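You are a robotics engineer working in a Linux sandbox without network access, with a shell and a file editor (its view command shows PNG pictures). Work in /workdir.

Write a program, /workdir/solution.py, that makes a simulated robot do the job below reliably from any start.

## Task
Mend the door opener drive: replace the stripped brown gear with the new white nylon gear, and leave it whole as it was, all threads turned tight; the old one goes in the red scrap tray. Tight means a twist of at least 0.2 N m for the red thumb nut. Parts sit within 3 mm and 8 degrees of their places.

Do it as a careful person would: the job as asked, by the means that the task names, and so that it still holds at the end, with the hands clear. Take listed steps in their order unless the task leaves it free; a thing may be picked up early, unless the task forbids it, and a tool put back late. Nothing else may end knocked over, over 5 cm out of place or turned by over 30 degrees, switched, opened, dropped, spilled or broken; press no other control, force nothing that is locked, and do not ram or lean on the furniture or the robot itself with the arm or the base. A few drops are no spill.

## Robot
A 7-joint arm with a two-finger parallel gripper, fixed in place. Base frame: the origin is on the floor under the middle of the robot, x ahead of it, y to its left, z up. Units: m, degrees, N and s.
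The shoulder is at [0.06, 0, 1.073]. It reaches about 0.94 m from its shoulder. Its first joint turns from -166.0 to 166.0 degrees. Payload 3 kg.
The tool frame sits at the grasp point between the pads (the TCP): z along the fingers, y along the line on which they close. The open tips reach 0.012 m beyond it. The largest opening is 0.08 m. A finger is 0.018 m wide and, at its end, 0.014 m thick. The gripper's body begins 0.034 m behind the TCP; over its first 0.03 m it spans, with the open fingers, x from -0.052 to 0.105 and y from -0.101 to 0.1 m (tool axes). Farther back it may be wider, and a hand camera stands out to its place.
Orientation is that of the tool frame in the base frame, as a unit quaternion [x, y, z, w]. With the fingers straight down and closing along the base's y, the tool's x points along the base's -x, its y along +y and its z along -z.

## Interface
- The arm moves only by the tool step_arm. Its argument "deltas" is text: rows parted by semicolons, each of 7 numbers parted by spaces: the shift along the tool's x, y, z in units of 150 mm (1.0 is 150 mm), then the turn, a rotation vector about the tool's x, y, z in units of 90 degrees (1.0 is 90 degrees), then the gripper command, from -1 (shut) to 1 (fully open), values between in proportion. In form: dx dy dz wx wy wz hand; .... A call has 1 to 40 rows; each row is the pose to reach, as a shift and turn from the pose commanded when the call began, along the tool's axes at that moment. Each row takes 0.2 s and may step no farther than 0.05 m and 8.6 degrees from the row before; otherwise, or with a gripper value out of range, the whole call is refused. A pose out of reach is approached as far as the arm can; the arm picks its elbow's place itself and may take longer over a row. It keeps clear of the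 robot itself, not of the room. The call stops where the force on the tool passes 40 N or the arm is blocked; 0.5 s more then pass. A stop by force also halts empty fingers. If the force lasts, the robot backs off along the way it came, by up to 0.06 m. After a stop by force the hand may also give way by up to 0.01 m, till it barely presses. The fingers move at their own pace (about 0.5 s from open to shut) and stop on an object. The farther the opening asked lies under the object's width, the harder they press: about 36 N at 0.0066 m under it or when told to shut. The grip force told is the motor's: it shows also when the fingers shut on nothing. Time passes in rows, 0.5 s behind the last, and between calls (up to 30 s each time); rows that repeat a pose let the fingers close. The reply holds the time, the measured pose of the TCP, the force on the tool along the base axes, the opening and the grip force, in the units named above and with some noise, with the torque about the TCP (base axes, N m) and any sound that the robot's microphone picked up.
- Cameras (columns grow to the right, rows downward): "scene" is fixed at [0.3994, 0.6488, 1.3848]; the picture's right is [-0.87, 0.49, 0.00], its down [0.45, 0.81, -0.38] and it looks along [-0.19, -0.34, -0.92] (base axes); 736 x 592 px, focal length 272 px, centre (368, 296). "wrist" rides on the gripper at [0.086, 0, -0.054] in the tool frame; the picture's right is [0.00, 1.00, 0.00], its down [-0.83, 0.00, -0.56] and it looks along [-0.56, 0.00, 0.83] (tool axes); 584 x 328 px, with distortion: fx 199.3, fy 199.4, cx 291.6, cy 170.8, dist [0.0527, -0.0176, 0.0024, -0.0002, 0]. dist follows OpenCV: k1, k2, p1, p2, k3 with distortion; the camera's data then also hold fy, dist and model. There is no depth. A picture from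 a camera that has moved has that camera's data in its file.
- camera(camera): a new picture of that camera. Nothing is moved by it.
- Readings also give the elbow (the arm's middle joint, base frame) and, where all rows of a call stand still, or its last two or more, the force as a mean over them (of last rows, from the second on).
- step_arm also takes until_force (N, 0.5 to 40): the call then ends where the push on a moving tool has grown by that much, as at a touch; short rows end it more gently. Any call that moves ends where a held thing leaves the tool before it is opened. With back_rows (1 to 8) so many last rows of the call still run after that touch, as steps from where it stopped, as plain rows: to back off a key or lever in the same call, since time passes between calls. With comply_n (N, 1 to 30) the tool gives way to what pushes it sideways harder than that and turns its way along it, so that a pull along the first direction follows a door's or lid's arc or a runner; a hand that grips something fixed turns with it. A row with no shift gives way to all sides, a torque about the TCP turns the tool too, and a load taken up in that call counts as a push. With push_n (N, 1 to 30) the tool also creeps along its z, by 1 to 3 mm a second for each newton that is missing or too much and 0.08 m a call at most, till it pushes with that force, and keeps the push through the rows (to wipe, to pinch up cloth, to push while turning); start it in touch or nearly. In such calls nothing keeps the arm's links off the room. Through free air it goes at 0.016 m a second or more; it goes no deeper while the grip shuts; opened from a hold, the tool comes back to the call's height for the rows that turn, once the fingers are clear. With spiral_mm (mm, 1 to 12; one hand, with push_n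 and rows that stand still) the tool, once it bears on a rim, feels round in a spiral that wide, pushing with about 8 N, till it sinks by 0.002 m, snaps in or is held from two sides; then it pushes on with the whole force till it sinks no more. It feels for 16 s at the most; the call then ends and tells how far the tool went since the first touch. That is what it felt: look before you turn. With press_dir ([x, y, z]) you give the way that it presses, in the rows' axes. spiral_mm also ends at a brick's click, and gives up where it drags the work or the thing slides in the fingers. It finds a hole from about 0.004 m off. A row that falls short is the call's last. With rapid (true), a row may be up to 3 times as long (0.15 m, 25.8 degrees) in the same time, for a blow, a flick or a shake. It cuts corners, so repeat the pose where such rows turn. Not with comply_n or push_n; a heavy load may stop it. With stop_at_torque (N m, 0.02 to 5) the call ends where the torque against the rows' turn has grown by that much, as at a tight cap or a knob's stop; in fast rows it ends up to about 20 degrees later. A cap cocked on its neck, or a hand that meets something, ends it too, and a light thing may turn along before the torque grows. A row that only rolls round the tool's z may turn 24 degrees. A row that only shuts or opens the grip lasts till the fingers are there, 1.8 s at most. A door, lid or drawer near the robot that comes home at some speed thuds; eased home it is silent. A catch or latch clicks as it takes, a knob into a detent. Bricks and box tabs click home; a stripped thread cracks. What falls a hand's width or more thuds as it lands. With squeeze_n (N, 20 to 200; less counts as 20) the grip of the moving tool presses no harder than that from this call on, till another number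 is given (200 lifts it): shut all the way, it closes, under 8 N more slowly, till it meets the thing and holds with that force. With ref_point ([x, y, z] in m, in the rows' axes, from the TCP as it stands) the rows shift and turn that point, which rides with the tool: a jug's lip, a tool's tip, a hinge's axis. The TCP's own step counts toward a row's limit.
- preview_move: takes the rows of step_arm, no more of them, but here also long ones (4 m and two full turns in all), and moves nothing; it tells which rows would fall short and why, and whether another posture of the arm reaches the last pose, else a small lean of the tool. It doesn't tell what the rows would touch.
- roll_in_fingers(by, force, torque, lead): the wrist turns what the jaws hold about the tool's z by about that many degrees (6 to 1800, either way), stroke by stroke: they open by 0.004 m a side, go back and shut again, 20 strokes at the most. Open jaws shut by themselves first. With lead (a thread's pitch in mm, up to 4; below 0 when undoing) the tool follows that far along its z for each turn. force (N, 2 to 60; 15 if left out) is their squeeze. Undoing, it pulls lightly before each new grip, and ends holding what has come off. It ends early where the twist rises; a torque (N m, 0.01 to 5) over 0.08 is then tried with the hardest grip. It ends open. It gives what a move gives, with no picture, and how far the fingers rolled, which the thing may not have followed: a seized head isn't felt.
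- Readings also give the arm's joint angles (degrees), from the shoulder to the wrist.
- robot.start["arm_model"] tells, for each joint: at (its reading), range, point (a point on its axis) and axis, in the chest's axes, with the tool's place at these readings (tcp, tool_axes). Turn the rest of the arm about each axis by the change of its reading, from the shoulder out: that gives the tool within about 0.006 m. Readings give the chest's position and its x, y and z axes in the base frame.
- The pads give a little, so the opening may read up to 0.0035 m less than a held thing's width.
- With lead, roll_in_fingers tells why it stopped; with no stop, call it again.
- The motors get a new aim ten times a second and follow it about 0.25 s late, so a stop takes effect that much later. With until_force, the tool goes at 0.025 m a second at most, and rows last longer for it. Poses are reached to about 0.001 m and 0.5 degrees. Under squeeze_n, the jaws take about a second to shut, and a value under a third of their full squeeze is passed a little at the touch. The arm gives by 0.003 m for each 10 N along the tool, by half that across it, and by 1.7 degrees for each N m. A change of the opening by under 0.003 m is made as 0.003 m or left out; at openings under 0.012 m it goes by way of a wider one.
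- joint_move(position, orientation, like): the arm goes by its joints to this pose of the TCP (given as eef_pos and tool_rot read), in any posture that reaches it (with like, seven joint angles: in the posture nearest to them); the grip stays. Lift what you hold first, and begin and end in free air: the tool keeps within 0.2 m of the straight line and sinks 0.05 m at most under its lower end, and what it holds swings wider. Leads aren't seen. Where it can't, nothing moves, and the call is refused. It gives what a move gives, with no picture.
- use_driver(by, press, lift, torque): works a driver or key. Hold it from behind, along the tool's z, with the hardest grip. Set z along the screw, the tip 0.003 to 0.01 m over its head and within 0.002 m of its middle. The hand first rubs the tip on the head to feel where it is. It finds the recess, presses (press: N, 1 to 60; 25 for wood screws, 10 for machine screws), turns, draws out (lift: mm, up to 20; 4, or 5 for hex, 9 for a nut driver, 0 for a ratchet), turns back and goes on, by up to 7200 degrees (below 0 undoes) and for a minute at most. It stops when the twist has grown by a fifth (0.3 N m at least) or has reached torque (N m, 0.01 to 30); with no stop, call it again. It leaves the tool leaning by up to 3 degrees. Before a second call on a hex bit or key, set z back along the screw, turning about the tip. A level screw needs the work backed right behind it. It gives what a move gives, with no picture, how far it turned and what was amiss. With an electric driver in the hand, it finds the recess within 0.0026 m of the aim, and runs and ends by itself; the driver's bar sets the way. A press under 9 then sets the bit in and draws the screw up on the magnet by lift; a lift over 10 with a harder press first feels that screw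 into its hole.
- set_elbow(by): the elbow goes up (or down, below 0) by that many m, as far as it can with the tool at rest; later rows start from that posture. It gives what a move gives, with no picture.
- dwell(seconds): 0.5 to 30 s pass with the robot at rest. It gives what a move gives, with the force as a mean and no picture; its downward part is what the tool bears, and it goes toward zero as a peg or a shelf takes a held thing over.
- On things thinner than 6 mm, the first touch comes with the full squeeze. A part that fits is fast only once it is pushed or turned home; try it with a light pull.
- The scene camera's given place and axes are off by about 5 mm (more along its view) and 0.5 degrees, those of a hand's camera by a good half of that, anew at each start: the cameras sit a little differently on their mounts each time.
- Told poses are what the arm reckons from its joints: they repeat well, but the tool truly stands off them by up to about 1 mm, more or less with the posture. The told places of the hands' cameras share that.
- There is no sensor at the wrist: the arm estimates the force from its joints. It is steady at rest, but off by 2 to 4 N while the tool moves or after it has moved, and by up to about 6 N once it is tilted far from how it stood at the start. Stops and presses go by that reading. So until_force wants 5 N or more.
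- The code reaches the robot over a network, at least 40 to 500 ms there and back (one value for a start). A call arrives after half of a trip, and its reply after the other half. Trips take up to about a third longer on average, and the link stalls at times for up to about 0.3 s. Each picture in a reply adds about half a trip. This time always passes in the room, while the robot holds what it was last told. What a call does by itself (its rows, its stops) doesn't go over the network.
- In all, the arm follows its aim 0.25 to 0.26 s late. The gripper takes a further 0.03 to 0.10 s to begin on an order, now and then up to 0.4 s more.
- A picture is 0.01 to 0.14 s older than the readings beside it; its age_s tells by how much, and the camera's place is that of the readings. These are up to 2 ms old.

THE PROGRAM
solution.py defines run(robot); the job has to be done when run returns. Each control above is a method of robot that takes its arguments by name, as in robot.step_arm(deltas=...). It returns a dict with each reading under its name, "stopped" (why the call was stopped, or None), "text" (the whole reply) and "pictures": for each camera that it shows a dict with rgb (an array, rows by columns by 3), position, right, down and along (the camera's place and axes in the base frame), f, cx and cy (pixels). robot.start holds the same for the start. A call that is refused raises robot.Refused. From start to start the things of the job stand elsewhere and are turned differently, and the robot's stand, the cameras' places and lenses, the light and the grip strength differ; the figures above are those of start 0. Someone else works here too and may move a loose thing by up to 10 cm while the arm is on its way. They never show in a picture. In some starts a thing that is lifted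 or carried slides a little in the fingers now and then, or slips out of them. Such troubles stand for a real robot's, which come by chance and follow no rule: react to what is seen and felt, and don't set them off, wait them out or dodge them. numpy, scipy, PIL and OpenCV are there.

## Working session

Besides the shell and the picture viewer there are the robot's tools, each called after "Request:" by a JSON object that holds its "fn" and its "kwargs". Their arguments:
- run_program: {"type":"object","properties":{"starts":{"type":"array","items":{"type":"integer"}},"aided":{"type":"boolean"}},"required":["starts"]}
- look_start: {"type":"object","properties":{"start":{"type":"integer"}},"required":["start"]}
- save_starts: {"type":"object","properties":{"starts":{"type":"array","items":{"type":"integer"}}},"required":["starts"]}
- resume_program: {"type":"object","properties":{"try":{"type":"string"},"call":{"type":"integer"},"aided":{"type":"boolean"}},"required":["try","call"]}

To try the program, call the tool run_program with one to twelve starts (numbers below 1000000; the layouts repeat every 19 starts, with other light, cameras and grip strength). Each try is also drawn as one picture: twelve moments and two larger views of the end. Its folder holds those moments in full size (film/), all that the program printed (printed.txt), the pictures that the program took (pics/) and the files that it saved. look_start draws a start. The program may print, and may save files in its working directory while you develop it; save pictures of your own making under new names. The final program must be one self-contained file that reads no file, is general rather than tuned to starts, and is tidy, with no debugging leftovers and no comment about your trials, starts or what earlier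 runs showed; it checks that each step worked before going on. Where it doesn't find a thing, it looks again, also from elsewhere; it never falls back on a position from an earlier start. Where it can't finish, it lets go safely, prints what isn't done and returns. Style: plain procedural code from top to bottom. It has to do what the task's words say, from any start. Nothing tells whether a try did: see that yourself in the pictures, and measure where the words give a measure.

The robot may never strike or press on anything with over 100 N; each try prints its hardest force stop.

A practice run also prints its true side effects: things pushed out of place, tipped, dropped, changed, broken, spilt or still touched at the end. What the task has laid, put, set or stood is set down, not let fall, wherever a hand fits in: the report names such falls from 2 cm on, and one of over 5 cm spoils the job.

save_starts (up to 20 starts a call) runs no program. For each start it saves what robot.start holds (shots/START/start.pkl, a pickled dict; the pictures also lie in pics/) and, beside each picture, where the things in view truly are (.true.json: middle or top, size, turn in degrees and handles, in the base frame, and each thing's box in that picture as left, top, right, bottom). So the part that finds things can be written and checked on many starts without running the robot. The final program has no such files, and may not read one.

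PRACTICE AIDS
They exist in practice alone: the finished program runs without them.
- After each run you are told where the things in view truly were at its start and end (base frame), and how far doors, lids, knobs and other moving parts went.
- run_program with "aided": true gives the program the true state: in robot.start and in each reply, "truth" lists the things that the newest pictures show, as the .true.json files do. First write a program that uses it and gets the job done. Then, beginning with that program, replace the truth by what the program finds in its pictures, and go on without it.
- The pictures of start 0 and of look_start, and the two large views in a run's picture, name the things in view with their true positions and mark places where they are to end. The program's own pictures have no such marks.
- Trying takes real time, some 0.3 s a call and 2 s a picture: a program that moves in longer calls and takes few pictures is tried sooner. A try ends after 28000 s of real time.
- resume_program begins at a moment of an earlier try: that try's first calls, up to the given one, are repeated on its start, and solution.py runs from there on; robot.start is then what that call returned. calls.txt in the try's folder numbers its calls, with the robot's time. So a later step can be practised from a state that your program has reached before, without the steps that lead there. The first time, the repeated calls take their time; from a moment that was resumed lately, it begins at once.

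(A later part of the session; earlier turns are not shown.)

```bash
cd /workdir && cat dev/p1_shapes.py
```

```text
"""Replaces the stripped gear of the door opener drive.

Every thing has a small model of solids and edges. The edges are fitted to the hand camera's
pictures to find and check the things, and the solids keep the hand clear of them.
"""
import contextlib
import functools
import itertools

import cv2
import numpy as np
from scipy.optimize import minimize
from scipy.spatial.transform import Rotation

MM = 0.001
SHOULDER = np.array([0.06, 0.0, 1.073])
BENCH_HEIGHT = 0.74     # for the first search; then it is measured at the drive
CAMERA_IN_TOOL = np.array([[0, -0.82709, -0.56207, 0.0867], [1, 0, 0, -0.00035],
                           [0, -0.56207, 0.82709, -0.0537], [0, 0, 0, 1]])
UPPER_ARM, FOREARM, FOREARM_RADIUS = 0.3266, 0.3928, 0.062
THREAD_PITCH = 1.25     # mm
NUT_TORQUE = 0.32       # N m
SQUEEZE = 0.0035        # how far under a part's width the jaws are set to carry it
TRAY_FLOOR = 0.004
DECK = 0.0686           # the height of the drive's top plate
SEEN = 0.22             # the least support from a picture's edges for a thing to count as seen
LEANS = (0, -10, -18, -23, -26, -29, 10, 18, 23, 28, 33, 37, 41)
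RIGHTING_LEANS = range(-30, 51, 5)
RIGHTING_ROLL = 26

arm = {}            # the latest readings, the opening asked for, and the camera's true mounting
things = {}         # name: (holder, pose in the holder's frame); held by bench, drive, tray or hand
bench = {}          # its height, a picture of all of it, and the tool's poses that were blocked
fallen = set()      # the parts that may lie anyhow
fastened = set()    # the parts that have been screwed tight or pressed home


# Poses

def frame(x, y, z, yaw=0.0):
    return motion([x, y, z, 0, 0, yaw])


def motion(six):
    """The pose for a shift and a rotation vector in degrees."""
    pose = np.eye(4)
    pose[:3, :3] = Rotation.from_rotvec(six[3:], degrees=True).as_matrix()
    pose[:3, 3] = six[:3]
    return pose


def difference(a, b):
    """The shift and rotation vector that lead from pose a to pose b, in a's axes."""
    step = np.linalg.inv(a) @ b
    return np.r_[step[:3, 3], Rotation.from_matrix(step[:3, :3]).as_rotvec(degrees=True)]


def apply(pose, points):
    return np.asarray(points, float) @ pose[:3, :3].T + pose[:3, 3]


def yaw_of(pose):
    return np.degrees(np.arctan2(pose[1, 0], pose[0, 0]))


def tilt_of(pose):
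    return np.degrees(np.arccos(np.clip(pose[2, 2], -1, 1)))


def wrap(angle, period=360.0):
    return (angle + period / 2) % period - period / 2


def azimuth(point):
    return np.degrees(np.arctan2(point[1] - SHOULDER[1], point[0] - SHOULDER[0]))


def raised(pose, height):
    return frame(0, 0, height) @ pose


def turned(pose, yaw):
    """The pose turned about the vertical through its own origin."""
    return frame(*pose[:3, 3], yaw) @ frame(*-pose[:3, 3]) @ pose


def tool_pose(point, yaw, lean=0.0, roll=0.0):
    """Fingers down and the camera's side toward yaw; a lean tips the fingers that way."""
    return frame(*point, yaw) @ motion([0, 0, 0, roll, -lean, 0]) @ np.diag([1.0, -1, -1, 1])


def grid(radius, step):
    ticks = np.arange(-int(radius / step), int(radius / step) + 1) * step
    return np.array([[x, y, 0] for x in ticks for y in ticks])


# Models, in mm. An edge is a row of points, each with its direction.

def line(start, end, spacing=3.0):
    start, end = np.array(start, float), np.array(end, float)
    length = np.linalg.norm(end - start)
    count = int(np.ceil(length / spacing))
    return [[*(start + (end - start) * (i + 0.5) / count) * MM, *(end - start) / length]
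            for i in range(count)]


def loop(corners, z, spacing=3.0):
    return [row for a, b in zip(corners, corners[1:] + corners[:1])
            for row in line([*a, z], [*b, z], spacing)]


def circle(diameter, z, x=0.0):
    turns = np.linspace(0, 2 * np.pi, max(16, int(1.5 * diameter)), endpoint=False)
    return [[(x + diameter / 2 * np.cos(a)) * MM, diameter / 2 * np.sin(a) * MM, z * MM,
             -np.sin(a), np.cos(a), 0] for a in turns]


def rectangle(length, width, z, corner=0.0, spacing=3.0):
    corners = [[sx * (length / 2 - corner) + corner * np.cos(a),
                sy * (width / 2 - corner) + corner * np.sin(a)]
               for k, (sx, sy) in enumerate([(1, 1), (-1, 1), (-1, -1), (1, -1)])
               for a in np.radians(90 * k + np.linspace(0, 90, 7 if corner else 1))]
    return loop(corners, z, spacing)


def teeth(count, root, tip, z, phase=0.0, foot=2.15, head=1.0):
    corners = [[radius * np.cos(a) - side * np.sin(a), radius * np.sin(a) + side * np.cos(a)]
               for a in np.radians(phase + np.arange(count) * 360 / count)
               for radius, side in ((root, -foot), (tip, -head), (tip, head), (root, foot))]
    return loop(corners, z, 4.0)


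def box(length, width, low, high, x=0.0, corner=0.0):
    return np.array([x, length / 2, width / 2, corner, low, high]) * MM


def drum(diameter, low, high, x=0.0):
    return box(diameter, diameter, low, high, x, diameter / 2)


def solid_points(solid):
    """Points round the bottom and the top of a solid, and the middle of its bottom."""
    x, a, b, corner, low, high = solid / MM
    rows = [row for z in (low, high) for row in rectangle(2 * a + 0.1, 2 * b + 0.1, z, corner, 10)]
    return np.array([row[:3] for row in rows] + [[0, 0, low * MM]]) + [x * MM, 0, 0]


def model(colour, pitch, solids, edges, **handling):
    """pitch is the turn after which the thing looks the same, 0 if it is round."""
    return dict(colour=colour, pitch=pitch, solids=np.array(solids), edges=np.array(edges),
                hulls=[solid_points(solid) for solid in solids], **handling)


def gear_model(colour):
    return model(colour, 36, [drum(54, 0, 12), drum(29, 12, 28.3)],
                 teeth(20, 22.2, 27.6, 12, 9) + teeth(10, 9.5, 14.8, 28.3) + circle(8.2, 28.3),
                 seat=(-12, 72), grip=28, width=27.6, jaws=44, turn=-36, free=54,
                 tilts=(0, 90, 128, 180))


def nut_model(x):
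    return model('red', 0, [drum(27.5, 6, 18), drum(18, 0, 18)],
                 circle(27.5, 18) + circle(8.4, 18),
                 seat=(x, 124), grip=15, width=26.5, jaws=42, turn=-90, free=20, rest=7.5,
                 seen=0.6, tilts=(0, 51, 90, 180),
                 underside=np.array(circle(27.5, 6) + circle(18, 0) + circle(8, 0)))


# Handling: seat (along the drive, up), grip height, width when held, jaws' opening beside the
# part, the tool's turn against the drive, the lift that frees the part from its pins, the
# height at which it comes to rest before it is screwed or pressed home, the support that it
# must have from a picture to count as seen on the bench, and the tilts at which it can lie there.
MODELS = {
    'drive': model(
        'grey', 360,
        [box(212, 84, 0, 68.6), box(22, 120, 0, 5.9, 115), box(22, 120, 0, 5.9, -115),
         drum(16, 68, 112, 89), drum(8, 112, 137, 89), drum(16, 68, 112, -89),
         drum(8, 112, 137, -89), drum(8, 68, 120, -12), drum(8, 68, 115, 26),
         drum(16, 68, 86.8, 26)],
        rectangle(211.6, 83.9, 68.6) + circle(8, 120, -12) + circle(8, 115, 26)
        + circle(8, 137, 88.7) + circle(8, 137, -88.7) + circle(16, 86.8, 26)
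        + [row for row in rectangle(251.6, 119.6, 5.9) if abs(row[0]) > 0.108]),
    'pinion': model(
        'grey', 36, [drum(29, 0, 13)], teeth(10, 9.7, 14.9, 13) + circle(8, 15),
        seat=(-50, 72), grip=30, jaws=44, turn=-90),
    'brown gear': gear_model('brown'),
    'white gear': gear_model('white'),
    'collar': model(
        'brass', 0, [drum(18, 0, 10.7)], circle(18, 10.7) + circle(8.8, 10.7) + circle(18, 0.5),
        seat=(-12, 100.3), grip=14.8, width=16.8, jaws=34, turn=-36, free=26, seen=0.45,
        tilts=(0, 90), underside=np.array(circle(18, 0) + circle(8.8, 0) + circle(18, 10.2))),
    'output gear': model(
        'grey', 18,
        [drum(54, 0, 12.3), drum(23.4, 12, 23), drum(17.7, 23, 42), drum(12, 42, 53)],
        teeth(20, 21.9, 27.2, 12.3, 9) + circle(23.4, 23) + circle(17.7, 42) + circle(12.1, 53),
        seat=(26, 87), grip=39, width=17.2, jaws=36, turn=0, free=35, tilts=(0, 90, 117)),
    'bridge': model(
        'grey', 360, [box(208, 36, 0, 12.3, corner=12)],
        rectangle(207.9, 36.1, 12.3, 12) + circle(8.5, 12.3, -12) + circle(18.5, 12.3, 26)
        + circle(9, 12.3, 89) + circle(9, 12.3, -89),
        seat=(0, 112), grip=14.8, width=35.8, jaws=52, turn=0, free=35, seen=0.6, tilts=(0, 90)),
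    'motor-side nut': nut_model(-89),
    'output-side nut': nut_model(89),
    'sprocket': model(
        'grey', 360 / 11, [drum(43, 0, 3.7), drum(24, 3, 18)],
        teeth(11, 14.8, 21.8, 3.7, 0, 3.5, 1.4) + teeth(11, 14.8, 21.8, 0.3, 0, 3.5, 1.4)
        + circle(24, 18) + circle(12.1, 18),
        seat=(26, 130), grip=18.5, width=22.9, jaws=40, turn=-90, free=22, rest=2,
        seen=0.33, tilts=(0, 124, 180)),
    'tray': model(
        'red', 180, [box(128, 98, 0, 29, corner=6)],
        rectangle(128.4, 97.7, 29, 6.5) + rectangle(128.4, 98.4, 1, 6.5),
        hollow=np.array([box(122, 92, 4, 99, corner=3)]), grip=90, jaws=80),
    'leaflet': model(
        'white', 360, [box(440, 340, -3, 0)], rectangle(420, 324, 0, spacing=8.0)),
}
NUTS = ('motor-side nut', 'output-side nut')
LEAFLET_STANCE = motion([0, 0, 0.133, 55, 0, 0])
COVERING = ('sprocket', *NUTS, 'bridge', 'output gear', 'collar')      # from the top down
BENEATH = {'white gear': 'pinion', 'output gear': 'white gear', 'bridge': 'output gear'}


def pad_edges(opening):
    """The edges of the two finger pads, in the tool's frame."""
    rows = []
    for side in (1, -1):
        y = side * opening / MM / 2
        rows += line([7.4, y + side * 10.1, -3], [7.4, y + side * 10.1, 9], 1.5)
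        rows += line([5.4, y + side * 8.45, -4.85], [-7, y + side * 8.45, -4.85], 1.5)
        rows += line([7.4, y + side * 1.5, 10.95], [7.4, y + side * 9, 10.95], 1.5)
        rows += line([-9, y + side * 1.5, -4.85], [-9, y + side * 7.5, -4.85], 1.5)
    return np.array(rows)


def finger_sections(opening, side):
    """The corners of three cross sections of a finger, from its tip up, in the tool's frame."""
    sections = ((12, 8.5, 0, 14), (-5, 9, 0, 15), (-34, 11, 8, 36))
    return np.array([[[sx * x, side * (opening / MM / 2 + y), z] for sx in (1, -1) for y in ys]
                     for z, x, *ys in sections]) * MM


@functools.lru_cache
def hand_points(opening):
    """Points on the fingers, the hand's body, its camera and the wrist, in the tool's frame."""
    points = []
    for side in (1, -1):
        tip, pad, root = finger_sections(opening, side)
        for section in [tip, (tip + pad) / 2, *np.linspace(pad, root, 5)]:
            points += [*section, *(section + section[[1, 3, 0, 2]]) / 2]
    for z, step in ((-0.034, 0.01), (-0.08, 0.02)):
        points += [[x, y, z] for x in np.arange(-0.03, 0.031, step)
                   for y in np.arange(-0.1, 0.101, step)]
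        points += [[x, y, z - 0.65 * max(abs(x - 0.02) - 0.05, 0)]
                   for x in np.r_[-0.052, 0.045:0.106:step] for y in np.arange(-0.04, 0.041, step)]
    points += [[0.06 * np.cos(a), 0.06 * np.sin(a), z]
               for a in np.arange(12) * np.pi / 6 for z in (-0.12, -0.16, -0.2)]
    return np.array(points)


def wrist(tool):
    """The middle of the wrist for a pose of the tool, and its axis across the forearm."""
    flange = tool[:3, 3] - 0.2065 * tool[:3, 2]
    across = np.cross(flange - SHOULDER, tool[:3, 2])
    across /= np.linalg.norm(across)
    return flange - 0.088 * np.cross(tool[:3, 2], across), across


def wrist_bend(tool):
    """By how many degrees the fingers point down more steeply than the forearm."""
    x, y, z = wrist(tool)[0] - SHOULDER
    out, stretch = np.hypot(x, y), np.linalg.norm([x, y, z])
    at_wrist = np.arccos((FOREARM ** 2 + stretch ** 2 - UPPER_ARM ** 2) / (2 * FOREARM * stretch))
    fingers = np.arctan2(-tool[2, 2], tool[:2, 2] @ [x, y] / out)
    return np.degrees(fingers - np.arctan2(-z, out) - at_wrist) - 12.1


def solid_distance(solids, points):
    x, a, b, corner, low, high = solids.T
    px, py, pz = (points[..., axis, None] for axis in range(3))
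    dx, dy = np.abs(px - x) - a + corner, np.abs(py) - b + corner
    side = np.hypot(np.maximum(dx, 0), np.maximum(dy, 0)) + np.minimum(np.maximum(dx, dy), 0)
    side, dz = side - corner, np.maximum(low - pz, pz - high)
    outside = np.hypot(np.maximum(side, 0), np.maximum(dz, 0))
    return (outside + np.minimum(np.maximum(side, dz), 0)).min(-1)


def distance(name, pose, points):
    """The signed distance from each point to a thing."""
    shape, local = MODELS[name], apply(np.linalg.inv(pose), points)
    outer = solid_distance(shape['solids'], local)
    return np.maximum(outer, -solid_distance(shape['hollow'], local)) if 'hollow' in shape else outer


def middle_of(name):
    """The middle of a thing's widest solid, in its own frame."""
    return np.array([0, 0, MODELS[name]['solids'][0, 4:].mean()])


def bottom_of(name, pose):
    return apply(pose, np.vstack(MODELS[name]['hulls']))[:, 2].min()


# Where things are

def holder_pose(holder):
    if holder == 'bench':
        return np.eye(4)
    return arm['pose'] if holder == 'hand' else pose_of(holder)


def pose_of(name):
    holder, pose = things[name]
    return holder_pose(holder) @ pose


def record(name, holder, pose):
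    things[name] = (holder, np.linalg.inv(holder_pose(holder)) @ pose)


def held_by(holder):
    return [name for name in things if things[name][0] == holder]


def others(name):
    """The things at rest, but for this one."""
    return [other for other in things if other != name and things[other][0] != 'hand']


def seat_pose(name, turn=0.0):
    along, height = MODELS[name]['seat']
    return pose_of('drive') @ frame(along * MM, 0, height * MM, turn)


def record_drive(pose):
    """Notes the drive as it is found, with all its parts on."""
    record('drive', 'bench', pose)
    for name in ('pinion', 'brown gear', *COVERING):
        record(name, 'drive', seat_pose(name))


def front_yaw():
    """The direction square to the drive that points to the robot's side."""
    drive = pose_of('drive')
    inward = azimuth(drive[:3, 3]) + 180
    return inward + wrap(yaw_of(drive) - 90 - inward, 180)
```

```bash
cd /workdir && cat dev/p2_vision.py
```

```text
# Seeing

def make_view(picture):
    axes = np.column_stack([picture['right'], picture['down'], picture['along']])
    camera = frame(*picture['position'])
    camera[:3, :3] = Rotation.from_matrix(axes).as_matrix()
    view = dict(picture, camera=camera, tool=camera @ np.linalg.inv(CAMERA_IN_TOOL))
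    view['soft'] = cv2.GaussianBlur(np.sqrt(np.float32(picture['rgb']) + 10), (0, 0), 0.7)

    # Edge strength with its direction as a doubled angle, so that dark and bright sides count alike
    gx, gy = (cv2.Sobel(view['soft'], cv2.CV_32F, *order) / 8 for order in ((1, 0), (0, 1)))
    xx, yy, xy = (gx * gx).sum(2), (gy * gy).sum(2), (gx * gy).sum(2)
    field = np.dstack([xx - yy, 2 * xy]) / (xx + yy + 0.06)[..., None]
    view['field'] = cv2.GaussianBlur(field, (0, 0), 0.8)

    free = np.ones(field.shape[:2], np.float32)
    for side in (1, -1):
        sections = project(view, apply(view['tool'], finger_sections(arm['opening'], side)))
        paint(free, sections[:2], 0)
        paint(free, sections[1:], 0)
    view['free'] = cv2.erode(free, np.ones((7, 7)), borderValue=0)
    return view


def paint(mask, pixels, value):
    corners = np.int32(pixels[np.abs(pixels).max(-1) < 2000].round())
    if len(corners):
        cv2.fillConvexPoly(mask, cv2.convexHull(corners), value)


def project(view, points, mount=None):
    camera = view['camera'] @ (arm['mount'] if mount is None else mount)
    local = apply(np.linalg.inv(camera), points)
    depth = np.maximum(local[..., 2], 1e-4)
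    x, y = local[..., 0] / depth, local[..., 1] / depth
    k1, k2, p1, p2, k3 = view['dist']
    r2 = np.minimum(x * x + y * y, 3.5)
    gain = 1 + r2 * (k1 + r2 * (k2 + r2 * k3)) + np.maximum(2 * (p1 * y + p2 * x), -0.1)
    column = view['f'] * (x * gain + p2 * r2) + view['cx']
    row = view['fy'] * (y * gain + p1 * r2) + view['cy']
    return np.stack([column, row], -1)


def sample(image, pixels):
    places = np.float32(pixels).reshape(-1, pixels.shape[-2], 2)
    values = cv2.remap(image, places, None, cv2.INTER_LINEAR)
    return values.reshape(pixels.shape[:-1] + image.shape[2:])


def placed(pose, edges):
    return np.hstack([apply(pose, edges[:, :3]), edges[:, 3:] @ pose[:3, :3].T])


def edge_pixels(view, edges, shifts=0.0):
    """The pixels of edge points, and the unit normals there."""
    pixels = project(view, edges[:, :3] + shifts)
    along = project(view, edges[:, :3] + shifts + 1e-4 * edges[:, 3:]) - pixels
    along /= np.linalg.norm(along, axis=-1, keepdims=True) + 1e-12
    return pixels, np.stack([along[..., 1], -along[..., 0]], -1)


def support(view, edges, shifts=0.0):
    """How well the picture shows these edges: about 0 for not at all, and 1 at best."""
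    pixels, normals = edge_pixels(view, edges, shifts)
    field, nx, ny = sample(view['field'], pixels), normals[..., 0], normals[..., 1]
    return (field[..., 0] * (nx * nx - ny * ny) + field[..., 1] * 2 * nx * ny).mean(-1)


def edge_offsets(view, pixels, normals, reach):
    """How many pixels along each normal the picture's edge lies, and a weight for each."""
    steps = np.arange(-reach - 1, reach + 1.01, 0.5)
    profile = sample(view['soft'], pixels[:, None] + normals[:, None] * steps[:, None])
    slope = np.linalg.norm(profile[:, 2:] - profile[:, :-2], axis=2)
    left, middle, right = slope[:, :-2], slope[:, 1:-1], slope[:, 2:]
    peaks = np.where((middle >= left) & (middle > right), middle, 0)
    nearness = np.exp(-0.5 * (steps[2:-2] / reach) ** 2)
    best = np.arange(len(pixels)), (np.sqrt(peaks) * nearness).argmax(1)
    bend = np.maximum(2 * middle[best] - left[best] - right[best], 1e-6)
    offsets = steps[2:-2][best[1]] + np.clip(0.25 * (right[best] - left[best]) / bend, -0.5, 0.5)
    return offsets, np.minimum(peaks[best] / 0.8, 1) / np.sqrt(1 + (4 * offsets / reach) ** 2)


def visible_edges(view, name, pose):
    """The edges of a thing at this pose that nothing hides, in its own frame."""
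    scene = {other: pose_of(other) for other in others(name)}
    scene.update({other: view['tool'] @ things[other][1] for other in held_by('hand')})
    scene[name] = pose
    edges = MODELS[name]['edges']
    if name == 'drive':
        for other in held_by('drive'):
            scene[other] = pose @ things[other][1]
            if other == 'bridge' or other in NUTS:
                edges = np.vstack([edges, placed(things[other][1], MODELS[other]['edges'])])
    points = apply(pose, edges[:, :3])
    seen = sample(view['free'], project(view, points)) > 0.99
    rays = (view['camera'] @ arm['mount'])[:3, 3] - points
    lengths = np.linalg.norm(rays, axis=1, keepdims=True)
    steps = np.minimum(np.r_[0.002:0.02:0.002, 0.02:0.25:0.004] / lengths, 1)
    paths = points[:, None] + rays[:, None] * steps[..., None]
    for other, other_pose in scene.items():
        seen[seen] = distance(other, other_pose, paths[seen]).min(1) > 0.0001
    return edges[seen]


def refine(view, edges, pose, freedom, calibrate=False):
    """Fits a pose to the picture's edges; to calibrate, also the camera's mounting."""
    mount, pads = arm['mount'], placed(view['tool'], pad_edges(arm['opening']))[:99 * calibrate]
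    spread = np.r_[freedom, np.array([0.003] * 3 + [0.35] * 3) * calibrate] + 1e-9
    change = np.zeros(12)
    for reach in (3, 2, 2, 1.5, 1.5, 1.5):
        current = np.vstack([placed(pose @ motion(change[:6]), edges), pads])
        pixels, normals = edge_pixels(view, current)
        offsets, weights = edge_offsets(view, pixels, normals, reach)
        columns = []
        for trial in change + 1e-3 * np.diag(spread):
            points = np.vstack([apply(pose @ motion(trial[:6]), edges[:, :3]), pads[:, :3]])
            moved = project(view, points, mount @ motion(trial[6:])) - pixels
            columns.append(1e3 * (moved * normals).sum(1) * weights)
        slopes = np.array(columns)
        change += spread * np.linalg.solve(slopes @ slopes.T + np.eye(12),
                                           slopes @ (offsets * weights) - change / spread)
        arm['mount'] = mount @ motion(change[6:]) if calibrate else mount
    return pose @ motion(change[:6])


def track(view, name, guess, radius, turn=None, rise=0.0007):
    """The pose of a thing within radius and turn of a guess, and the picture's support for it.

    With no radius, the thing is taken to be on a pin, and is looked for up to rise higher.
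    """
    edges = visible_edges(view, name, guess)
    if len(edges) < 12:
        return guess, 0.0
    pitch = MODELS[name]['pitch']
    turn = (pitch / 2 if pitch < 90 else 3.0) if turn is None else turn
    step = max(np.linalg.norm(guess[:3, 3] - view['camera'][:3, 3]) / view['f'], radius / 14)
    size = np.linalg.norm(edges[:, :2], axis=1).max()
    yaws = np.linspace(-turn, turn, 2 * int(np.ceil(np.radians(turn) * size / step)) + 1)
    shifts = grid(radius, step) if radius else np.outer(np.arange(-0.002, rise, step), [0, 0, 1])
    poses, few = [turned(guess, yaw) for yaw in yaws], edges[::1 + len(edges) // 120]
    scores = np.array([support(view, placed(pose, few), shifts[:, None]) for pose in poses])
    which, where = np.unravel_index(scores.argmax(), scores.shape)
    pose = frame(*shifts[where]) @ poses[which]
    edges = visible_edges(view, name, pose)
    if len(edges) < 12:
        return guess, 0.0
    play = 0.003 if radius else 0.0001
    pose = refine(view, edges, pose, [play, play, min(rise, 0.003), 0, 0, 3.0 * (pitch > 0)])
    return pose, support(view, placed(pose, edges))


def colour_map(view, colour):
    """How much each pixel has of a colour, from 0 to 1, judged against the bench's wood."""
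    logs = np.log(cv2.GaussianBlur(np.float32(view['rgb']), (0, 0), 0.8) + 8)
    red, blue, light = logs[..., 0] - logs[..., 1], logs[..., 2] - logs[..., 1], logs[..., 1]
    wood = (red - blue > 0.35) & (red < 0.5)
    if wood.any():
        red, blue, light = (channel - np.median(channel[wood]) for channel in (red, blue, light))
    grey = blue - red - 0.33
    grooves = cv2.morphologyEx(light, cv2.MORPH_BLACKHAT, np.ones((11, 11)))
    amount = {'red': red - 0.4, 'grey': grey, 'white': np.minimum(grey, light + 0.1),
              'brass': -blue - 0.2, 'brown': np.minimum(red - blue + 0.4 * grooves - 0.2, 0.33 - red),
              'steel': np.minimum(grey + 0.11, 0.32 - 1.5 * grey),
              'wood': np.minimum(0.4 - red, 0.07 - grey),
              'bare wood': 0.1 - np.abs(red) - np.abs(blue)}[colour]
    return np.clip(0.5 + 4 * amount, 0, 1) * view['free']


def patches(view, name, guess, radius, turn, least):
    """Poses near a guess where a thing's colour fills its outline, each with how well it does."""
    _, a, b, corner, _, top = MODELS[name]['solids'][0] / MM
    step, rim = max(min(b / 3, 10) * MM, radius / 80), min(b / 2.5, 12)
    inner, outer = (np.array(rectangle(2 * (a + d), 2 * (b + d), top, 0.9 * (b + d) * (corner == b),
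                                       max(a, 36) / 6))[:, :3] for d in (-rim, 1.5 * rim))
    yaws = np.arange(-turn, turn, np.degrees(step / (a * MM))) if a > b else [0.0]
    poses, shifts = [turned(guess, yaw) for yaw in yaws], grid(radius, step)
    unknown = np.ones_like(view['free'])
    for other in others(name):
        for hull in MODELS[other]['hulls']:
            paint(unknown, project(view, apply(pose_of(other), hull)), 0)
    tint = colour_map(view, MODELS[name]['colour']) * unknown
    clutter = np.maximum(tint, 0.6 * (1 - colour_map(view, 'wood')))
    inside, outside = (tint - 0.5) * view['free'], (0.5 - clutter) * view['free'] * unknown
    scores = np.array([sample(inside, project(view, apply(pose, inner) + shifts[:, None])).mean(1)
                       + sample(outside, project(view, apply(pose, outer) + shifts[:, None])).mean(1)
                       for pose in poses])
    found = []
    while len(found) < 4 and scores.max() > least:
        which, where = np.unravel_index(scores.argmax(), scores.shape)
        found.append((frame(*shifts[where]) @ poses[which], scores.max()))
        scores[:, np.linalg.norm(shifts - shifts[where], axis=1) < 1.5 * b * MM] = -1
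    return found


def hunt(view, name, guess, radius, turn=90, least=0.35):
    """Where a thing may be on the bench, likeliest first, by its colour and then by its edges."""
    found = []
    for patch, fill in patches(view, name, guess, radius, turn, least):
        pose, score = track(view, name, patch, 0.015, 6 if MODELS[name]['pitch'] > 90 else None)
        debug('hunt', name, pose[:2, 3], 'fill %.2f edges %.2f' % (fill, score))  #D
        found.append((fill + score, pose if score > 0.25 else patch))
    return [pose for _, pose in sorted(found, key=lambda entry: -entry[0])]


def evidence(view, name):
    """For each pixel, up to 1 if it looks like a fallen part, and down to -1 if it does not."""
    shades = [{'red': {'red', 'brass'}, 'grey': {'steel'}, 'white': {'steel'}}.get(colour, {colour})
              for colour in (MODELS[thing]['colour'] for thing in [name, *others(name)])]
    tint = np.max([colour_map(view, shade) for shade in shades[0]], 0)
    gaps = 31 if name == 'brown gear' else 11
    for filling, size in ((cv2.MORPH_OPEN, 3), (cv2.MORPH_CLOSE, gaps), (cv2.MORPH_OPEN, 5)):
        disc = cv2.getStructuringElement(cv2.MORPH_ELLIPSE, (size, size))
        tint = cv2.morphologyEx(tint, filling, disc)
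    bare, unlike = np.ones_like(tint), np.ones_like(tint)
    body = project(view, apply(pose_of('drive'), MODELS['drive']['hulls'][0]))
    for other, shade in zip(others(name), shades[1:]):
        for index, hull in enumerate(MODELS[other]['hulls']):
            pixels = project(view, apply(pose_of(other), hull))
            paint(bare, pixels, 0)
            if shade == shades[0] or other == 'leaflet' or (other == 'drive' and index > 2):
                paint(unlike, pixels, 0)
            if (other, index) == ('drive', 2):
                paint(unlike, body[len(body) // 2:], 1)
    wood = cv2.erode(np.uint8(colour_map(view, 'bare wood') > 0.5), np.ones((7, 7)))
    area = np.zeros_like(tint)
    paint(area, np.vstack([np.argwhere(wood)[:, ::-1], body]), 1)
    unlike = cv2.erode(unlike, np.ones((5, 5)))
    return (tint * unlike - (1 - tint) * (0.4 + 0.6 * bare)) * area * view['free']


def blobs(view, name):
    """Places on the bench or the drive where a fallen part may lie, likeliest first."""
    step, size = 0.004, np.sqrt(MODELS[name]['solids'][0, 1:3].prod())
    points = grid(0.55, step) + pose_of('drive')[:3, 3] + [0, 0, 0.012]
    points[distance('drive', pose_of('drive'), points) < 0, 2] += DECK
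    points = points.reshape(round(np.sqrt(len(points))), -1, 3)
    plan = sample(np.maximum(evidence(view, name), 0), project(view, points))
    near, wide = (cv2.GaussianBlur(plan, (0, 0), scale * size / step) for scale in (0.6, 1.8))
    scores, found = near - wide, []
    while len(found) < 2 and scores.max() > 0.1:
        found.append(points.reshape(-1, 3)[scores.argmax()])
        debug('blob', name, found[-1], float(scores.max()))  #D
        scores[np.linalg.norm(points - found[-1], axis=2) < 2.5 * size] = 0
    return found


def silhouette(view, name, pose):
    mask = np.zeros(view['free'].shape, np.float32)
    for hull in MODELS[name]['hulls']:
        paint(mask, project(view, apply(pose, hull)), 1)
    return mask


def fit_silhouettes(views, name, spot):
    """The pose of a part near a spot from its outlines in several views, and how well they fit."""
    maps = [evidence(view, name) for view in views]
    points = np.vstack([grid(0.05, 0.004) + [*spot[:2], bench['height'] + height]
                        for height in np.arange(0.008, 0.15, 0.005)])
    votes = sum(sample(cv2.GaussianBlur(np.maximum(image, 0), (0, 0), 10),
                       project(view, points)) for view, image in zip(views, maps))
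    centre, shape = frame(*points[votes.argmax()]), MODELS[name]

    def pose_at(change):
        pose = centre @ motion(change * [MM, MM, MM, 1, 1, 1]) @ frame(*-middle_of(name))
        return raised(pose, max(bench['height'] - bottom_of(name, pose), 0))

    def misfit(change):
        pose = pose_at(change)
        gap = np.abs(bottom_of(name, pose) - bench['height'] - np.array([0, DECK])).min()
        slant = np.abs(tilt_of(pose) - np.array(shape['tilts'])).min()
        trust = 1 - 0.12 * min(gap / 0.008 + slant / 12, 1)
        if 'underside' in shape:        # its outline is much the same from all sides
            for view in views:
                side = 'edges' if (view['camera'] - pose)[:3, 3] @ pose[:3, 2] > 0 else 'underside'
                trust += support(view, placed(pose, shape[side])) / 3
        return -trust * sum(np.vdot(silhouette(view, name, pose), image)
                            for view, image in zip(views, maps))

    yaws = range(0, 180, 20) if name == 'bridge' else range(0, 360, 45)
    fits = [np.r_[0, 0, 0, Rotation.from_euler('ZX', [yaw, tilt], True).as_rotvec(True)]
            for tilt in shape['tilts'] for yaw in yaws if name == 'bridge' or tilt % 180 or not yaw]
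    simplex = np.vstack([np.zeros(6), np.diag([6, 6, -8, 12, 12, 12])])
    for keep in (4, 2, 1):
        fits = sorted((minimize(misfit, fit, method='Nelder-Mead',
                                options=dict(initial_simplex=fit + simplex, maxfev=150)).x
                       for fit in fits), key=misfit)[:keep]
    pose, hits, misses = pose_at(fits[0]), 0, 1
    for view, image in zip(views, maps):
        mask = silhouette(view, name, pose)
        hits += np.vdot(mask, image > 0.2)
        misses += np.vdot(mask, (image < 0.2) * np.maximum(-image, 0.4))
        misses += np.vdot(cv2.dilate(mask, np.ones((21, 21))) - mask, image > 0.2)
    return pose, hits / (hits + misses)


def bridge_marks(view, pose):
    """How clearly the bridge's top shows its dark label and, counting less, its big hole."""
    rows = [np.linspace([-63, y, 12.3], [-42, y, 12.3], 30) for y in (-8, 8, -2, 0, 2)]
    rows.append(np.linspace([26, -14, 12.3], [26, 14, 12.3], 30))
    pixels = project(view, apply(pose, np.array(rows) * MM))
    if (np.linalg.inv(pose) @ view['camera'])[2, 3] < 0.06 or sample(view['free'], pixels).min() < 1:
        return -1.0
    light = 2 * np.log(sample(view['soft'][..., 1], pixels))
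    label = light[:2].mean(1).min() - light[2:5].mean()
    return max(label, 0) + min(light[5].std(), 0.06)


def label_up(views, pose):
    """Of the four poses with the bridge's outline, the one that fits its marks."""
    middle, flips = middle_of('bridge'), np.vstack([np.zeros(3), 180 * np.eye(3)])
    poses = [pose @ motion([*middle, *flip]) @ frame(*-middle) for flip in flips]
    debug('label', np.array([max(bridge_marks(view, pose) for view in views) for pose in poses]) * 100)  #D
    return max(poses, key=lambda option: max(bridge_marks(view, option) for view in views))


def spot_drive(view):
    """Finds the drive by its two red nuts and then by its edges. False if it is not in view."""
    along, height = np.array(MODELS[NUTS[1]]['seat']) * MM
    guess = frame(*view['tool'][:2, 3], bench['height'] + height)
    nuts = [pose[:3, 3] for pose, _ in patches(view, NUTS[0], guess, 0.45, 0, 0.35)]
    for a, b in itertools.combinations(nuts, 2):
        if abs(np.linalg.norm(b - a) - 2 * along) < 0.015:
            yaw = np.degrees(np.arctan2(b[1] - a[1], b[0] - a[0]))
            record_drive(frame(*(a + b)[:2] / 2, bench['height'], yaw))
            pose, score = track(view, 'drive', pose_of('drive'), 0.01)
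            debug('drive?', pose[:2, 3], 'edges %.2f' % score)  #D
            if score > 0.3:
                record_drive(pose)
                return True
            things.clear()
    return False


def align_camera(view):
    """Corrects the camera's place on its mount from where it sees the finger pads."""
    pads, axes = placed(view['tool'], pad_edges(arm['opening'])), view['camera'][:3, :3]
    shifts = np.vstack([grid(0.01, 0.0005) + [0, 0, z] for z in np.arange(-0.01, 0.011, 0.002)])
    arm['mount'] = frame(*shifts[support(view, pads, -(shifts @ axes.T)[:, None]).argmax()])
    refine(view, np.empty((0, 6)), np.eye(4), np.zeros(6), calibrate=True)
    return support(view, pads)
```

```bash
cd /workdir && cat dev/p9_debug.py dev/build.py dev/ed.py dev/x/e9.py; cat dev/fake.py; ls runs | tail -8
```

```text
import pickle, base64, time, copy  #D
DEV = dict(calls=-1, truth={}, pics=[], state=None, last=None)  #D
import sys as _sys, os as _os, builtins as _b  #D
LOG = _sys.stdout if __name__ == 'sol' else open('log.txt', 'w')  #D
def print(*a, **k):  #D
    _b.print(*a, **k)  #D
    if 'file' not in k and LOG is not _sys.stdout: _b.print(*a, file=LOG, flush=True)  #D
np.set_printoptions(precision=2, suppress=True, linewidth=200)  #D
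def debug(*words):  #D
    print('  [%.0f #%d]' % (arm.get('t', 0), DEV['calls']), *[('%.2f' % w if isinstance(w, float) else w) for w in words], file=LOG, flush=True)  #D
def trace(reply):  #D
    DEV['calls'] += 1  #D
    arm['t'] = reply.get('t', 0)  #D
    DEV['model'] = reply.get('arm_model') or DEV.get('model')  #D
    if DEV['model'] and 'drive' in things:  #D
        T, m = np.eye(4), DEV['model']  #D
        for at, q, p, a in list(zip(m['at'], reply['joint angles'], m['point'], m['axis']))[:6]:  #D
            c, ax = apply(T, p) + reply['chest position'], T[:3, :3] @ a  #D
            T = T @ motion([*p, *np.array(a) * (q - at)]) @ frame(*-np.array(p))  #D
        room = min(distance(o, pose_of(o), c + np.outer(np.linspace(-0.01, 0.085, 8), ax)).min() for o in others(None)) - 0.055  #D
        if room < 0.03: debug('FOREARM', room * 1000, reply['joint angles'])  #D
    skip = ('t', 'eef_pos', 'tool_rot', 'ft_force', 'torque', 'opening', 'grasp_force', 'joint angles', 'elbow', 'chest position', 'chest axes', "joints allow a turn about the tool's z of", 'truth')  #D
    extra = [l[:300] for l in reply.get('text', '').split('\n') if l.split(':')[0] not in skip + ('stops so far', 'mean force')]  #D
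    opts = arm.pop('options', None)  #D
    if (extra or reply.get('stopped') or (opts and (opts[1] or opts[0] == 1))) and DEV['calls'] > 0:  #D
        debug('   reply', opts, 'z %.1f' % (reply['eef_pos'][2] * 1000), 'F', reply['ft_force'], 'T', reply['torque'], 'open', '%.1f' % (reply['opening'] * 1000), 'g', reply.get('grasp_force'), extra)  #D
def snap(robot):  #D
    reply = robot.camera(camera='wrist')  #D
    DEV['calls'] += 1  #D
    DEV['truth'] = reply.get('truth') or []  #D
    DEV['pics'].append(dict(call=DEV['calls'], pic=reply['pictures']['wrist'], things=copy.deepcopy(things), arm=copy.deepcopy(arm), height=bench['height'], truth=DEV['truth'], fallen=set(fallen)))  #D
    return reply  #D
def tell(name, score):  #D
    key = {'drive': 'door opener', 'tray': 'red scrap', 'white gear': 'white', 'brown gear': 'brown', 'collar': 'collar'}.get(name, 'nut' if name in NUTS else name)  #D
    pose = pose_of(name)  #D
    rows = [t for t in DEV['truth'] if key in t['name'] and 'foot_top_z' in t]  #D
    if rows:  #D
        t = min(rows, key=lambda t: np.linalg.norm(pose[:2, 3] - t['centre'][:2]))  #D
        debug('   truth', name, np.r_[(pose[:2, 3] - t['centre'][:2]) * 1000, (pose[2, 3] - t['foot_top_z'][0]) * 1000, wrap(yaw_of(pose) - t['yaw'], MODELS[name]['pitch'] or 1e-9)].round(1), 'tilt', t['tilt'], 'edges', float(score))  #D
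def checkpoint(steps):  #D
    debug('STEP', steps[0], 'left', len(steps))  #D
    pickle.dump((things, arm, bench['height'], {k: v for k, v in bench['view'].items() if k not in ('soft', 'field', 'free', 'camera', 'tool')}, len(steps), DEV['calls']), open('state%d.pkl' % len(steps), 'wb'))  #D
def restore(steps):  #D
    if not DEV['state']:  #D
        return False  #D
    a, b, bench['height'], picture, left, DEV['calls'] = pickle.loads(base64.b64decode(DEV['state']))  #D
    things.update(a); now = dict(arm); arm.update(b, opening=0.08); bench['view'] = make_view(picture); arm.update(pose=now['pose'], opening=now['opening'])  #D
    del steps[:len(steps) - left]  #D
    return True  #D
def finish():  #D
    pickle.dump(DEV['pics'], open('pics.pkl', 'wb'))  #D
import sys,re,base64
parts=[open('/workdir/dev/%s.py'%p).read() for p in ('p1_shapes','p2_vision','p3_motion','p4_job','p9_debug')]
src=''.join(parts); lines=src.split('\n'); mode=sys.argv[1]
out=[]
if mode=='final':
    for l in ''.join(parts[:4]).split('\n'):
        if l.endswith('#D') or l.endswith('#D!'): continue
        out.append(l[4:-5] if l.endswith('#D>') else l)
    src='\n'.join(out).replace("    view = make_view(robot.camera(camera='wrist')['pictures']['wrist'])\n    return view","    return make_view(robot.camera(camera='wrist')['pictures']['wrist'])")
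    open('/workdir/solution.py','w').write(src)
else:
    for l in lines:
        if l.endswith('#D!'): out.pop()
        out.append(l)
    src='\n'.join(out); open('/workdir/dev/sol.py','w').write(src)
    if len(sys.argv)>2: src+="\nDEV['state']=%r\n"%base64.b64encode(open(sys.argv[2],'rb').read())
    if mode=='dev': open('/workdir/solution.py','w').write(src)
def sub(f,a,b,n=1):
    f='/workdir/dev/'+{1:'p1_shapes',2:'p2_vision',3:'p3_motion',4:'p4_job',9:'p9_debug'}.get(f,f)+'.py'
    s=open(f).read(); assert a in s,(f,a); open(f,'w').write(s.replace(a,b,n))
def run(robot):
    arm.update(mount=np.eye(4), jaws=0.044, snapped=False)
    bench.update(height=0.74, blocked=[])
    note(robot.start); restore([0] * 14)
    def nut_yaw():
        T = [t for t in robot.camera(camera='wrist')['truth'] if 'nut' in t['name']]
        t = min(T, key=lambda t: np.linalg.norm(arm['pose'][:2, 3] - t['centre'][:2]))
        return t['yaw']
    for name in NUTS:
        inspect(robot, name)
        tool = grip_pose(name)
        reach_down(robot, name, tool, (0.07, 0.03, 0.002), 0.004)
        n0 = nut_yaw()
        for rep, squeeze in enumerate((25, 36, 200, 200, 200)):
            move(robot, raised(turned(tool, 40 + 7 * rep), 0.002))
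            arm['jaws'] = 0.0; send(robot, [arm['pose']], squeeze_n=squeeze)
            out = []
            for k in range(10):
                r = robot.step_arm(deltas='0 0 0 0 0 %.5f -1; 0 0 0 0 0 %.5f -1' % (8 / 90, 8 / 90)); note(r)
                out.append('%.2f%s' % (r['torque'][2], 'CRACK' * ('crack' in r['text'])))
            print(name, r['grasp_force'], 'nut', wrap(nut_yaw() - n0), ' '.join(out))
            set_jaws(robot, 0.042)
        move(robot, raised(arm['pose'], 0.05))
import sys,time; sys.path.insert(0,'/workdir/dev')
from d import *; import sol as S
from sol import *
import os; os.chdir('/tmp')
class R:
    class Refused(Exception): pass
    def __init__(s,L): s.L=L; s.P=toolpose(L[0]['state']); s.o=0.08; s.t=0; s.start=s.rep(); s.n=0; s.minc=1
    def rep(s,st=None): return dict(eef_pos=s.P[:3,3].copy(),tool_rot=Rotation.from_matrix(s.P[:3,:3]).as_quat(),opening=s.o,stopped=st,t=s.t,ft_force=0,torque=0,text='snap',**{'joint angles':[0]*7})
    def step_arm(s,deltas,**k):
        rows=np.array([[float(x) for x in r.split()] for r in deltas.split(';')]); assert len(rows)<=40
        prev=np.eye(4)
        for r in rows:
            M=motion(np.r_[r[:3]*.15,r[3:6]*90]); d=difference(prev,M); prev=M
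            assert np.linalg.norm(d[:3])<=0.05 and np.linalg.norm(d[3:])<=8.6,d
            if S.effort(s.P@M)==np.inf: print('UNREACH',to_polar(s.P@M))
        s.P=s.P@M; s.t+=0.5+0.2*len(rows); s.o=(r[6]+1)*0.04; s.n+=1
        if cur[0] and s.o<MODELS[cur[0]]['width']*MM: s.o=MODELS[cur[0]]['width']*MM
        return s.rep()
    def roll_in_fingers(s,by,**k):
        s.o=0.027 if by<0 else 0.042; return s.rep('rose to the torque')
    def camera(s,camera):
        s.t+=0.3; return dict(pictures=dict(wrist=s.L[1]['pic']))
cur=[None]; real_bring=S.bring; real_feel=S.feel
def bring(robot,name,holder):
    cur[0]=name; t0=time.time(); real_bring(robot,name,holder)
    if 0: l=np.linalg.inv(pose_of('drive'))@pose_of(name); out.append('%s(%d,%d,%d)'%(name[:8],l[0,3]*1e3,l[1,3]*1e3,yaw_of(l)))
S.bring=bring
def feel(robot,goal,force,step=0.002):
    real_feel(robot,raised(goal,{6:0.02,8:0.004*(step==0.002),24:0.015,20:0.007}[force]),force,step); return force==6
S.feel=feel
real_easiest=S.easiest
def easiest(tools,name):
    t=real_easiest(tools,name); p=to_polar(t); k='%s tw%.0f lean%.0f str%.3f clr%.0f|'%(name[:5],p[5],np.hypot(*p[3:5]),np.linalg.norm(wrist(t)[0]-SHOULDER),clearance(t,MODELS[name]['jaws']*MM,name)*1e3)
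    if np.hypot(*p[3:5])>1 and k not in out: out.append(k)
    return t
S.easiest=easiest
S.debug=lambda *a:None; S.checkpoint=lambda *a:None; S.finish=lambda:None
for s in map(int,sys.argv[1:]):
    L=log(s); T={t['name']:t for l in L for t in l['truth']}; out=[]
    P=lambda n: frame(*T[n]['centre'][:2],.74,T[n]['yaw'])
    S.spot_drive=lambda v: record_drive(P('door opener drive')) or True
    S.track=lambda v,n,g,*a,**k:(g,0.7 if n!='sprocket' or abs(wrap(yaw_of(pose_of('drive'))-T['door opener drive']['yaw']))<90 else 0)
    S.refine=lambda v,e,p,*a,**k:p
    S.align_camera=lambda v:0
    S.hunt=lambda v,n,*a:[{'leaflet':lambda:P('leaflet')@LEAFLET_STANCE,'tray':lambda:P('red scrap tray'),'white gear':lambda:P('white nylon gear')}[n]()]
    r=R(L); t0=time.time(); run(r); print(s,'t %.0f calls %d cpu %.0f'%(r.t,r.n,time.time()-t0),*out,flush=True)
033_start71
033_start72
033_start73
033_start74
033_start75
034_start74
035_start74
036_start60
```

```bash
cd /workdir && ls runs/036_start60 runs/035_start74; cat runs/036_start60/printed.txt | cut -c1-200 | tail -20; cat runs/035_start74/printed.txt | cut -c1-200 | tail -20
```

```text
runs/035_start74:
calls.txt
film
film.png
log.txt
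pics
printed.txt
solution.py

runs/036_start60:
calls.txt
film
film.png
log.txt
pics
printed.txt
solution.py
motor-side nut 21.2 nut -1.0 0.15 -0.07 0.11 0.25 0.34 0.06 0.38 0.03 -0.08 0.10
motor-side nut 27.8 nut -3.0 0.29 0.11 0.25 -0.18 0.16 0.16 0.18 0.03 0.26 -0.05
motor-side nut 46.1 nut -10.0 -0.05 0.40 0.39 0.34 0.36 0.36 0.39 0.11 0.03 0.27
motor-side nut 48.7 nut -11.0 0.50 0.29 -0.03 0.63 0.39 0.08 0.00 0.37 0.29 0.10
motor-side nut 49.3 nut -12.0 0.33 0.31 0.12 0.10 0.50 0.21 0.29 -0.08 0.40 0.38
output-side nut 23.7 nut -3.0 0.08 -0.06 0.30 0.19 0.08 0.20 0.27 0.18 0.02 0.25
output-side nut 30.6 nut -5.0 -0.02 0.06 -0.12 0.41 0.22 0.02 -0.04 0.33 0.20 0.15
output-side nut 49.2 nut -15.0 0.53 0.23 0.40 0.25 0.11 0.50 0.52 -0.03 0.09 0.70
output-side nut 48.9 nut -16.0 0.42 -0.20 0.38 0.31 0.05 0.05 0.57 0.38 0.32 -0.02
output-side nut 49.4 nut -17.0 0.23 0.27 0.04 0.43 0.27 0.11 -0.20 0.32 0.50 -0.12
motor-side nut 35.8 0.0262 -2/-1:0.51 -5/-3:0.38 -8/-5:0.29 -11/-7:0.53 -14/-8:0.50 -17/-8:0.52 -20/-8:0.42 -23/-8:0.41 -27/-8:0.29 -30/-8:0.04 -33/-8:0.07 -36/-8:-0.16 -38/-8:0.32 -41/-8:0.26 -44/-9:
motor-side nut 36.5 0.0262 -70/-9:-0.30 -67/-8:-0.34 -64/-5:-0.45 -61/-2:-0.62 -57/1:-0.35 -54/4:-0.40 -51/7:-0.19 -48/10:0.01 -45/13:-0.08 -42/16:-0.20 -39/19:0.17 -36/23:-0.08 -33/26:0.00 -30/29:0.0
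output-side nut 35.6 0.0269 -2/0:0.34 -5/0:0.06 -9/0:0.25 -12/0:-0.03 -15/0:0.03 -17/0:0.35 -20/0:0.62 -23/-2:0.44 -26/-4:0.55 -29/-4:0.41 -32/-4:0.45 -35/-4:0.35 -39/-5:0.20 -42/-5:0.06 -45/-5:0.10 -
output-side nut 35.9 0.0262 -70/-5:-0.38 -67/-5:-0.27 -63/-5:-0.19 -60/-5:0.06 -57/-5:0.08 -55/-5:-0.42 -52/-4:-0.68 -49/-1:-0.70 -46/1:-0.48 -43/4:-0.17 -40/7:-0.29 -37/10:-0.26 -33/14:-0.36 -30/17:-
```

```bash
cd /workdir && for r in runs/033_start*; do grep -h -B1 "tighten, high" $r/log.txt | cut -c1-420 | sed -e 's/.*reply None//' | head -4; done | head -30; grep -ho " g [0-9.]* " runs/03[013]_*/log.txt | sort -k2 -n | uniq | tail -3
```

```text
 z 882.4 F [-2.0, 2.9, 2.2] T [-0.31, -0.2, 0.03] open 41.8 g 0.10 ['fingers rolled: 1050.0', 'strokes: 7']
  [860 #253] tighten, high by 4.29
 z 880.0 F [-1.6, 0.8, -0.1] T [-0.16, -0.12, -0.01] open 41.6 g 0.10 ['fingers rolled: 1050.0', 'strokes: 7']
  [930 #256] tighten, high by 1.89
 z 882.4 F [-1.4, 0.3, -0.8] T [0.06, -0.16, -0.05] open 41.2 g 0.00 ['fingers rolled: 1020.0', 'strokes: 7']
  [777 #250] tighten, high by 4.89
 z 878.1 F [1.0, 0.0, -0.1] T [0.16, 0.11, -0.03] open 41.2 g 0.00 ['fingers rolled: 1020.0', 'strokes: 7']
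  [844 #252] tighten, high by 0.59
 z 882.1 F [0.1, -2.5, -0.4] T [0.24, -0.02, -0.14] open 41.8 g 0.00 ['fingers rolled: 1010.0', 'strokes: 7']
  [832 #247] tighten, high by 4.15
 z 880.0 F [0.5, -1.5, -1.3] T [0.01, -0.04, -0.07] open 41.3 g 0.10 ['fingers rolled: 1040.0', 'strokes: 7']
  [900 #249] tighten, high by 2.05
 z 883.2 F [-1.2, 1.1, -2.6] T [-0.09, -0.14, -0.1] open 41.4 g 0.20 ['fingers rolled: 1030.0', 'strokes: 7']
  [846 #269] tighten, high by 4.98
 z 880.1 F [-1.6, 0.3, -0.9] T [0.04, -0.09, -0.05] open 41.6 g 0.00 ['fingers rolled: 1030.0', 'strokes: 7']
  [914 #271] tighten, high by 1.88
 z 882.5 F [-3.6, -2.9, 0.2] T [0.22, -0.32, 0.02] open 41.3 g 0.20 ['fingers rolled: 1030.0', 'strokes: 7']
  [1074 #341] tighten, high by 4.16
 z 879.0 F [-1.7, -2.6, 0.8] T [0.24, -0.03, 0.18] open 41.8 g 0.10 ['fingers rolled: 1030.0', 'strokes: 7']
  [1141 #343] tighten, high by 0.66
 z 881.7 F [0.8, 0.5, 1.8] T [-0.03, -0.03, -0.07] open 41.2 g 0.10 ['fingers rolled: 1020.0', 'strokes: 7']
  [807 #252] tighten, high by 3.94
 z 878.7 F [1.4, -1.8, -0.6] T [0.06, 0.01, 0.1] open 41.2 g 0.00 ['fingers rolled: 1030.0', 'strokes: 7']
  [877 #254] tighten, high by 0.94
 z 883.4 F [-0.2, 0.0, 0.4] T [0.16, -0.03, 0.04] open 41.4 g 0.10 ['fingers rolled: 1040.0', 'strokes: 7']
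  [949 #290] tighten, high by 4.72
 z 879.3 F [0.6, -1.0, -0.6] T [0.19, 0.01, -0.12] open 41.3 g 0.00 ['fingers rolled: 1040.0', 'strokes: 7']
  [1019 #292] tighten, high by 0.62
 z 882.3 F [1.7, 0.0, -1.2] T [-0.07, 0.05, -0.07] open 41.6 g 0.10 ['fingers rolled: 1000.0', 'strokes: 7']
  [940 #320] tighten, high by 4.47
 g 49.20 
 g 49.40 
 g 49.50 
```

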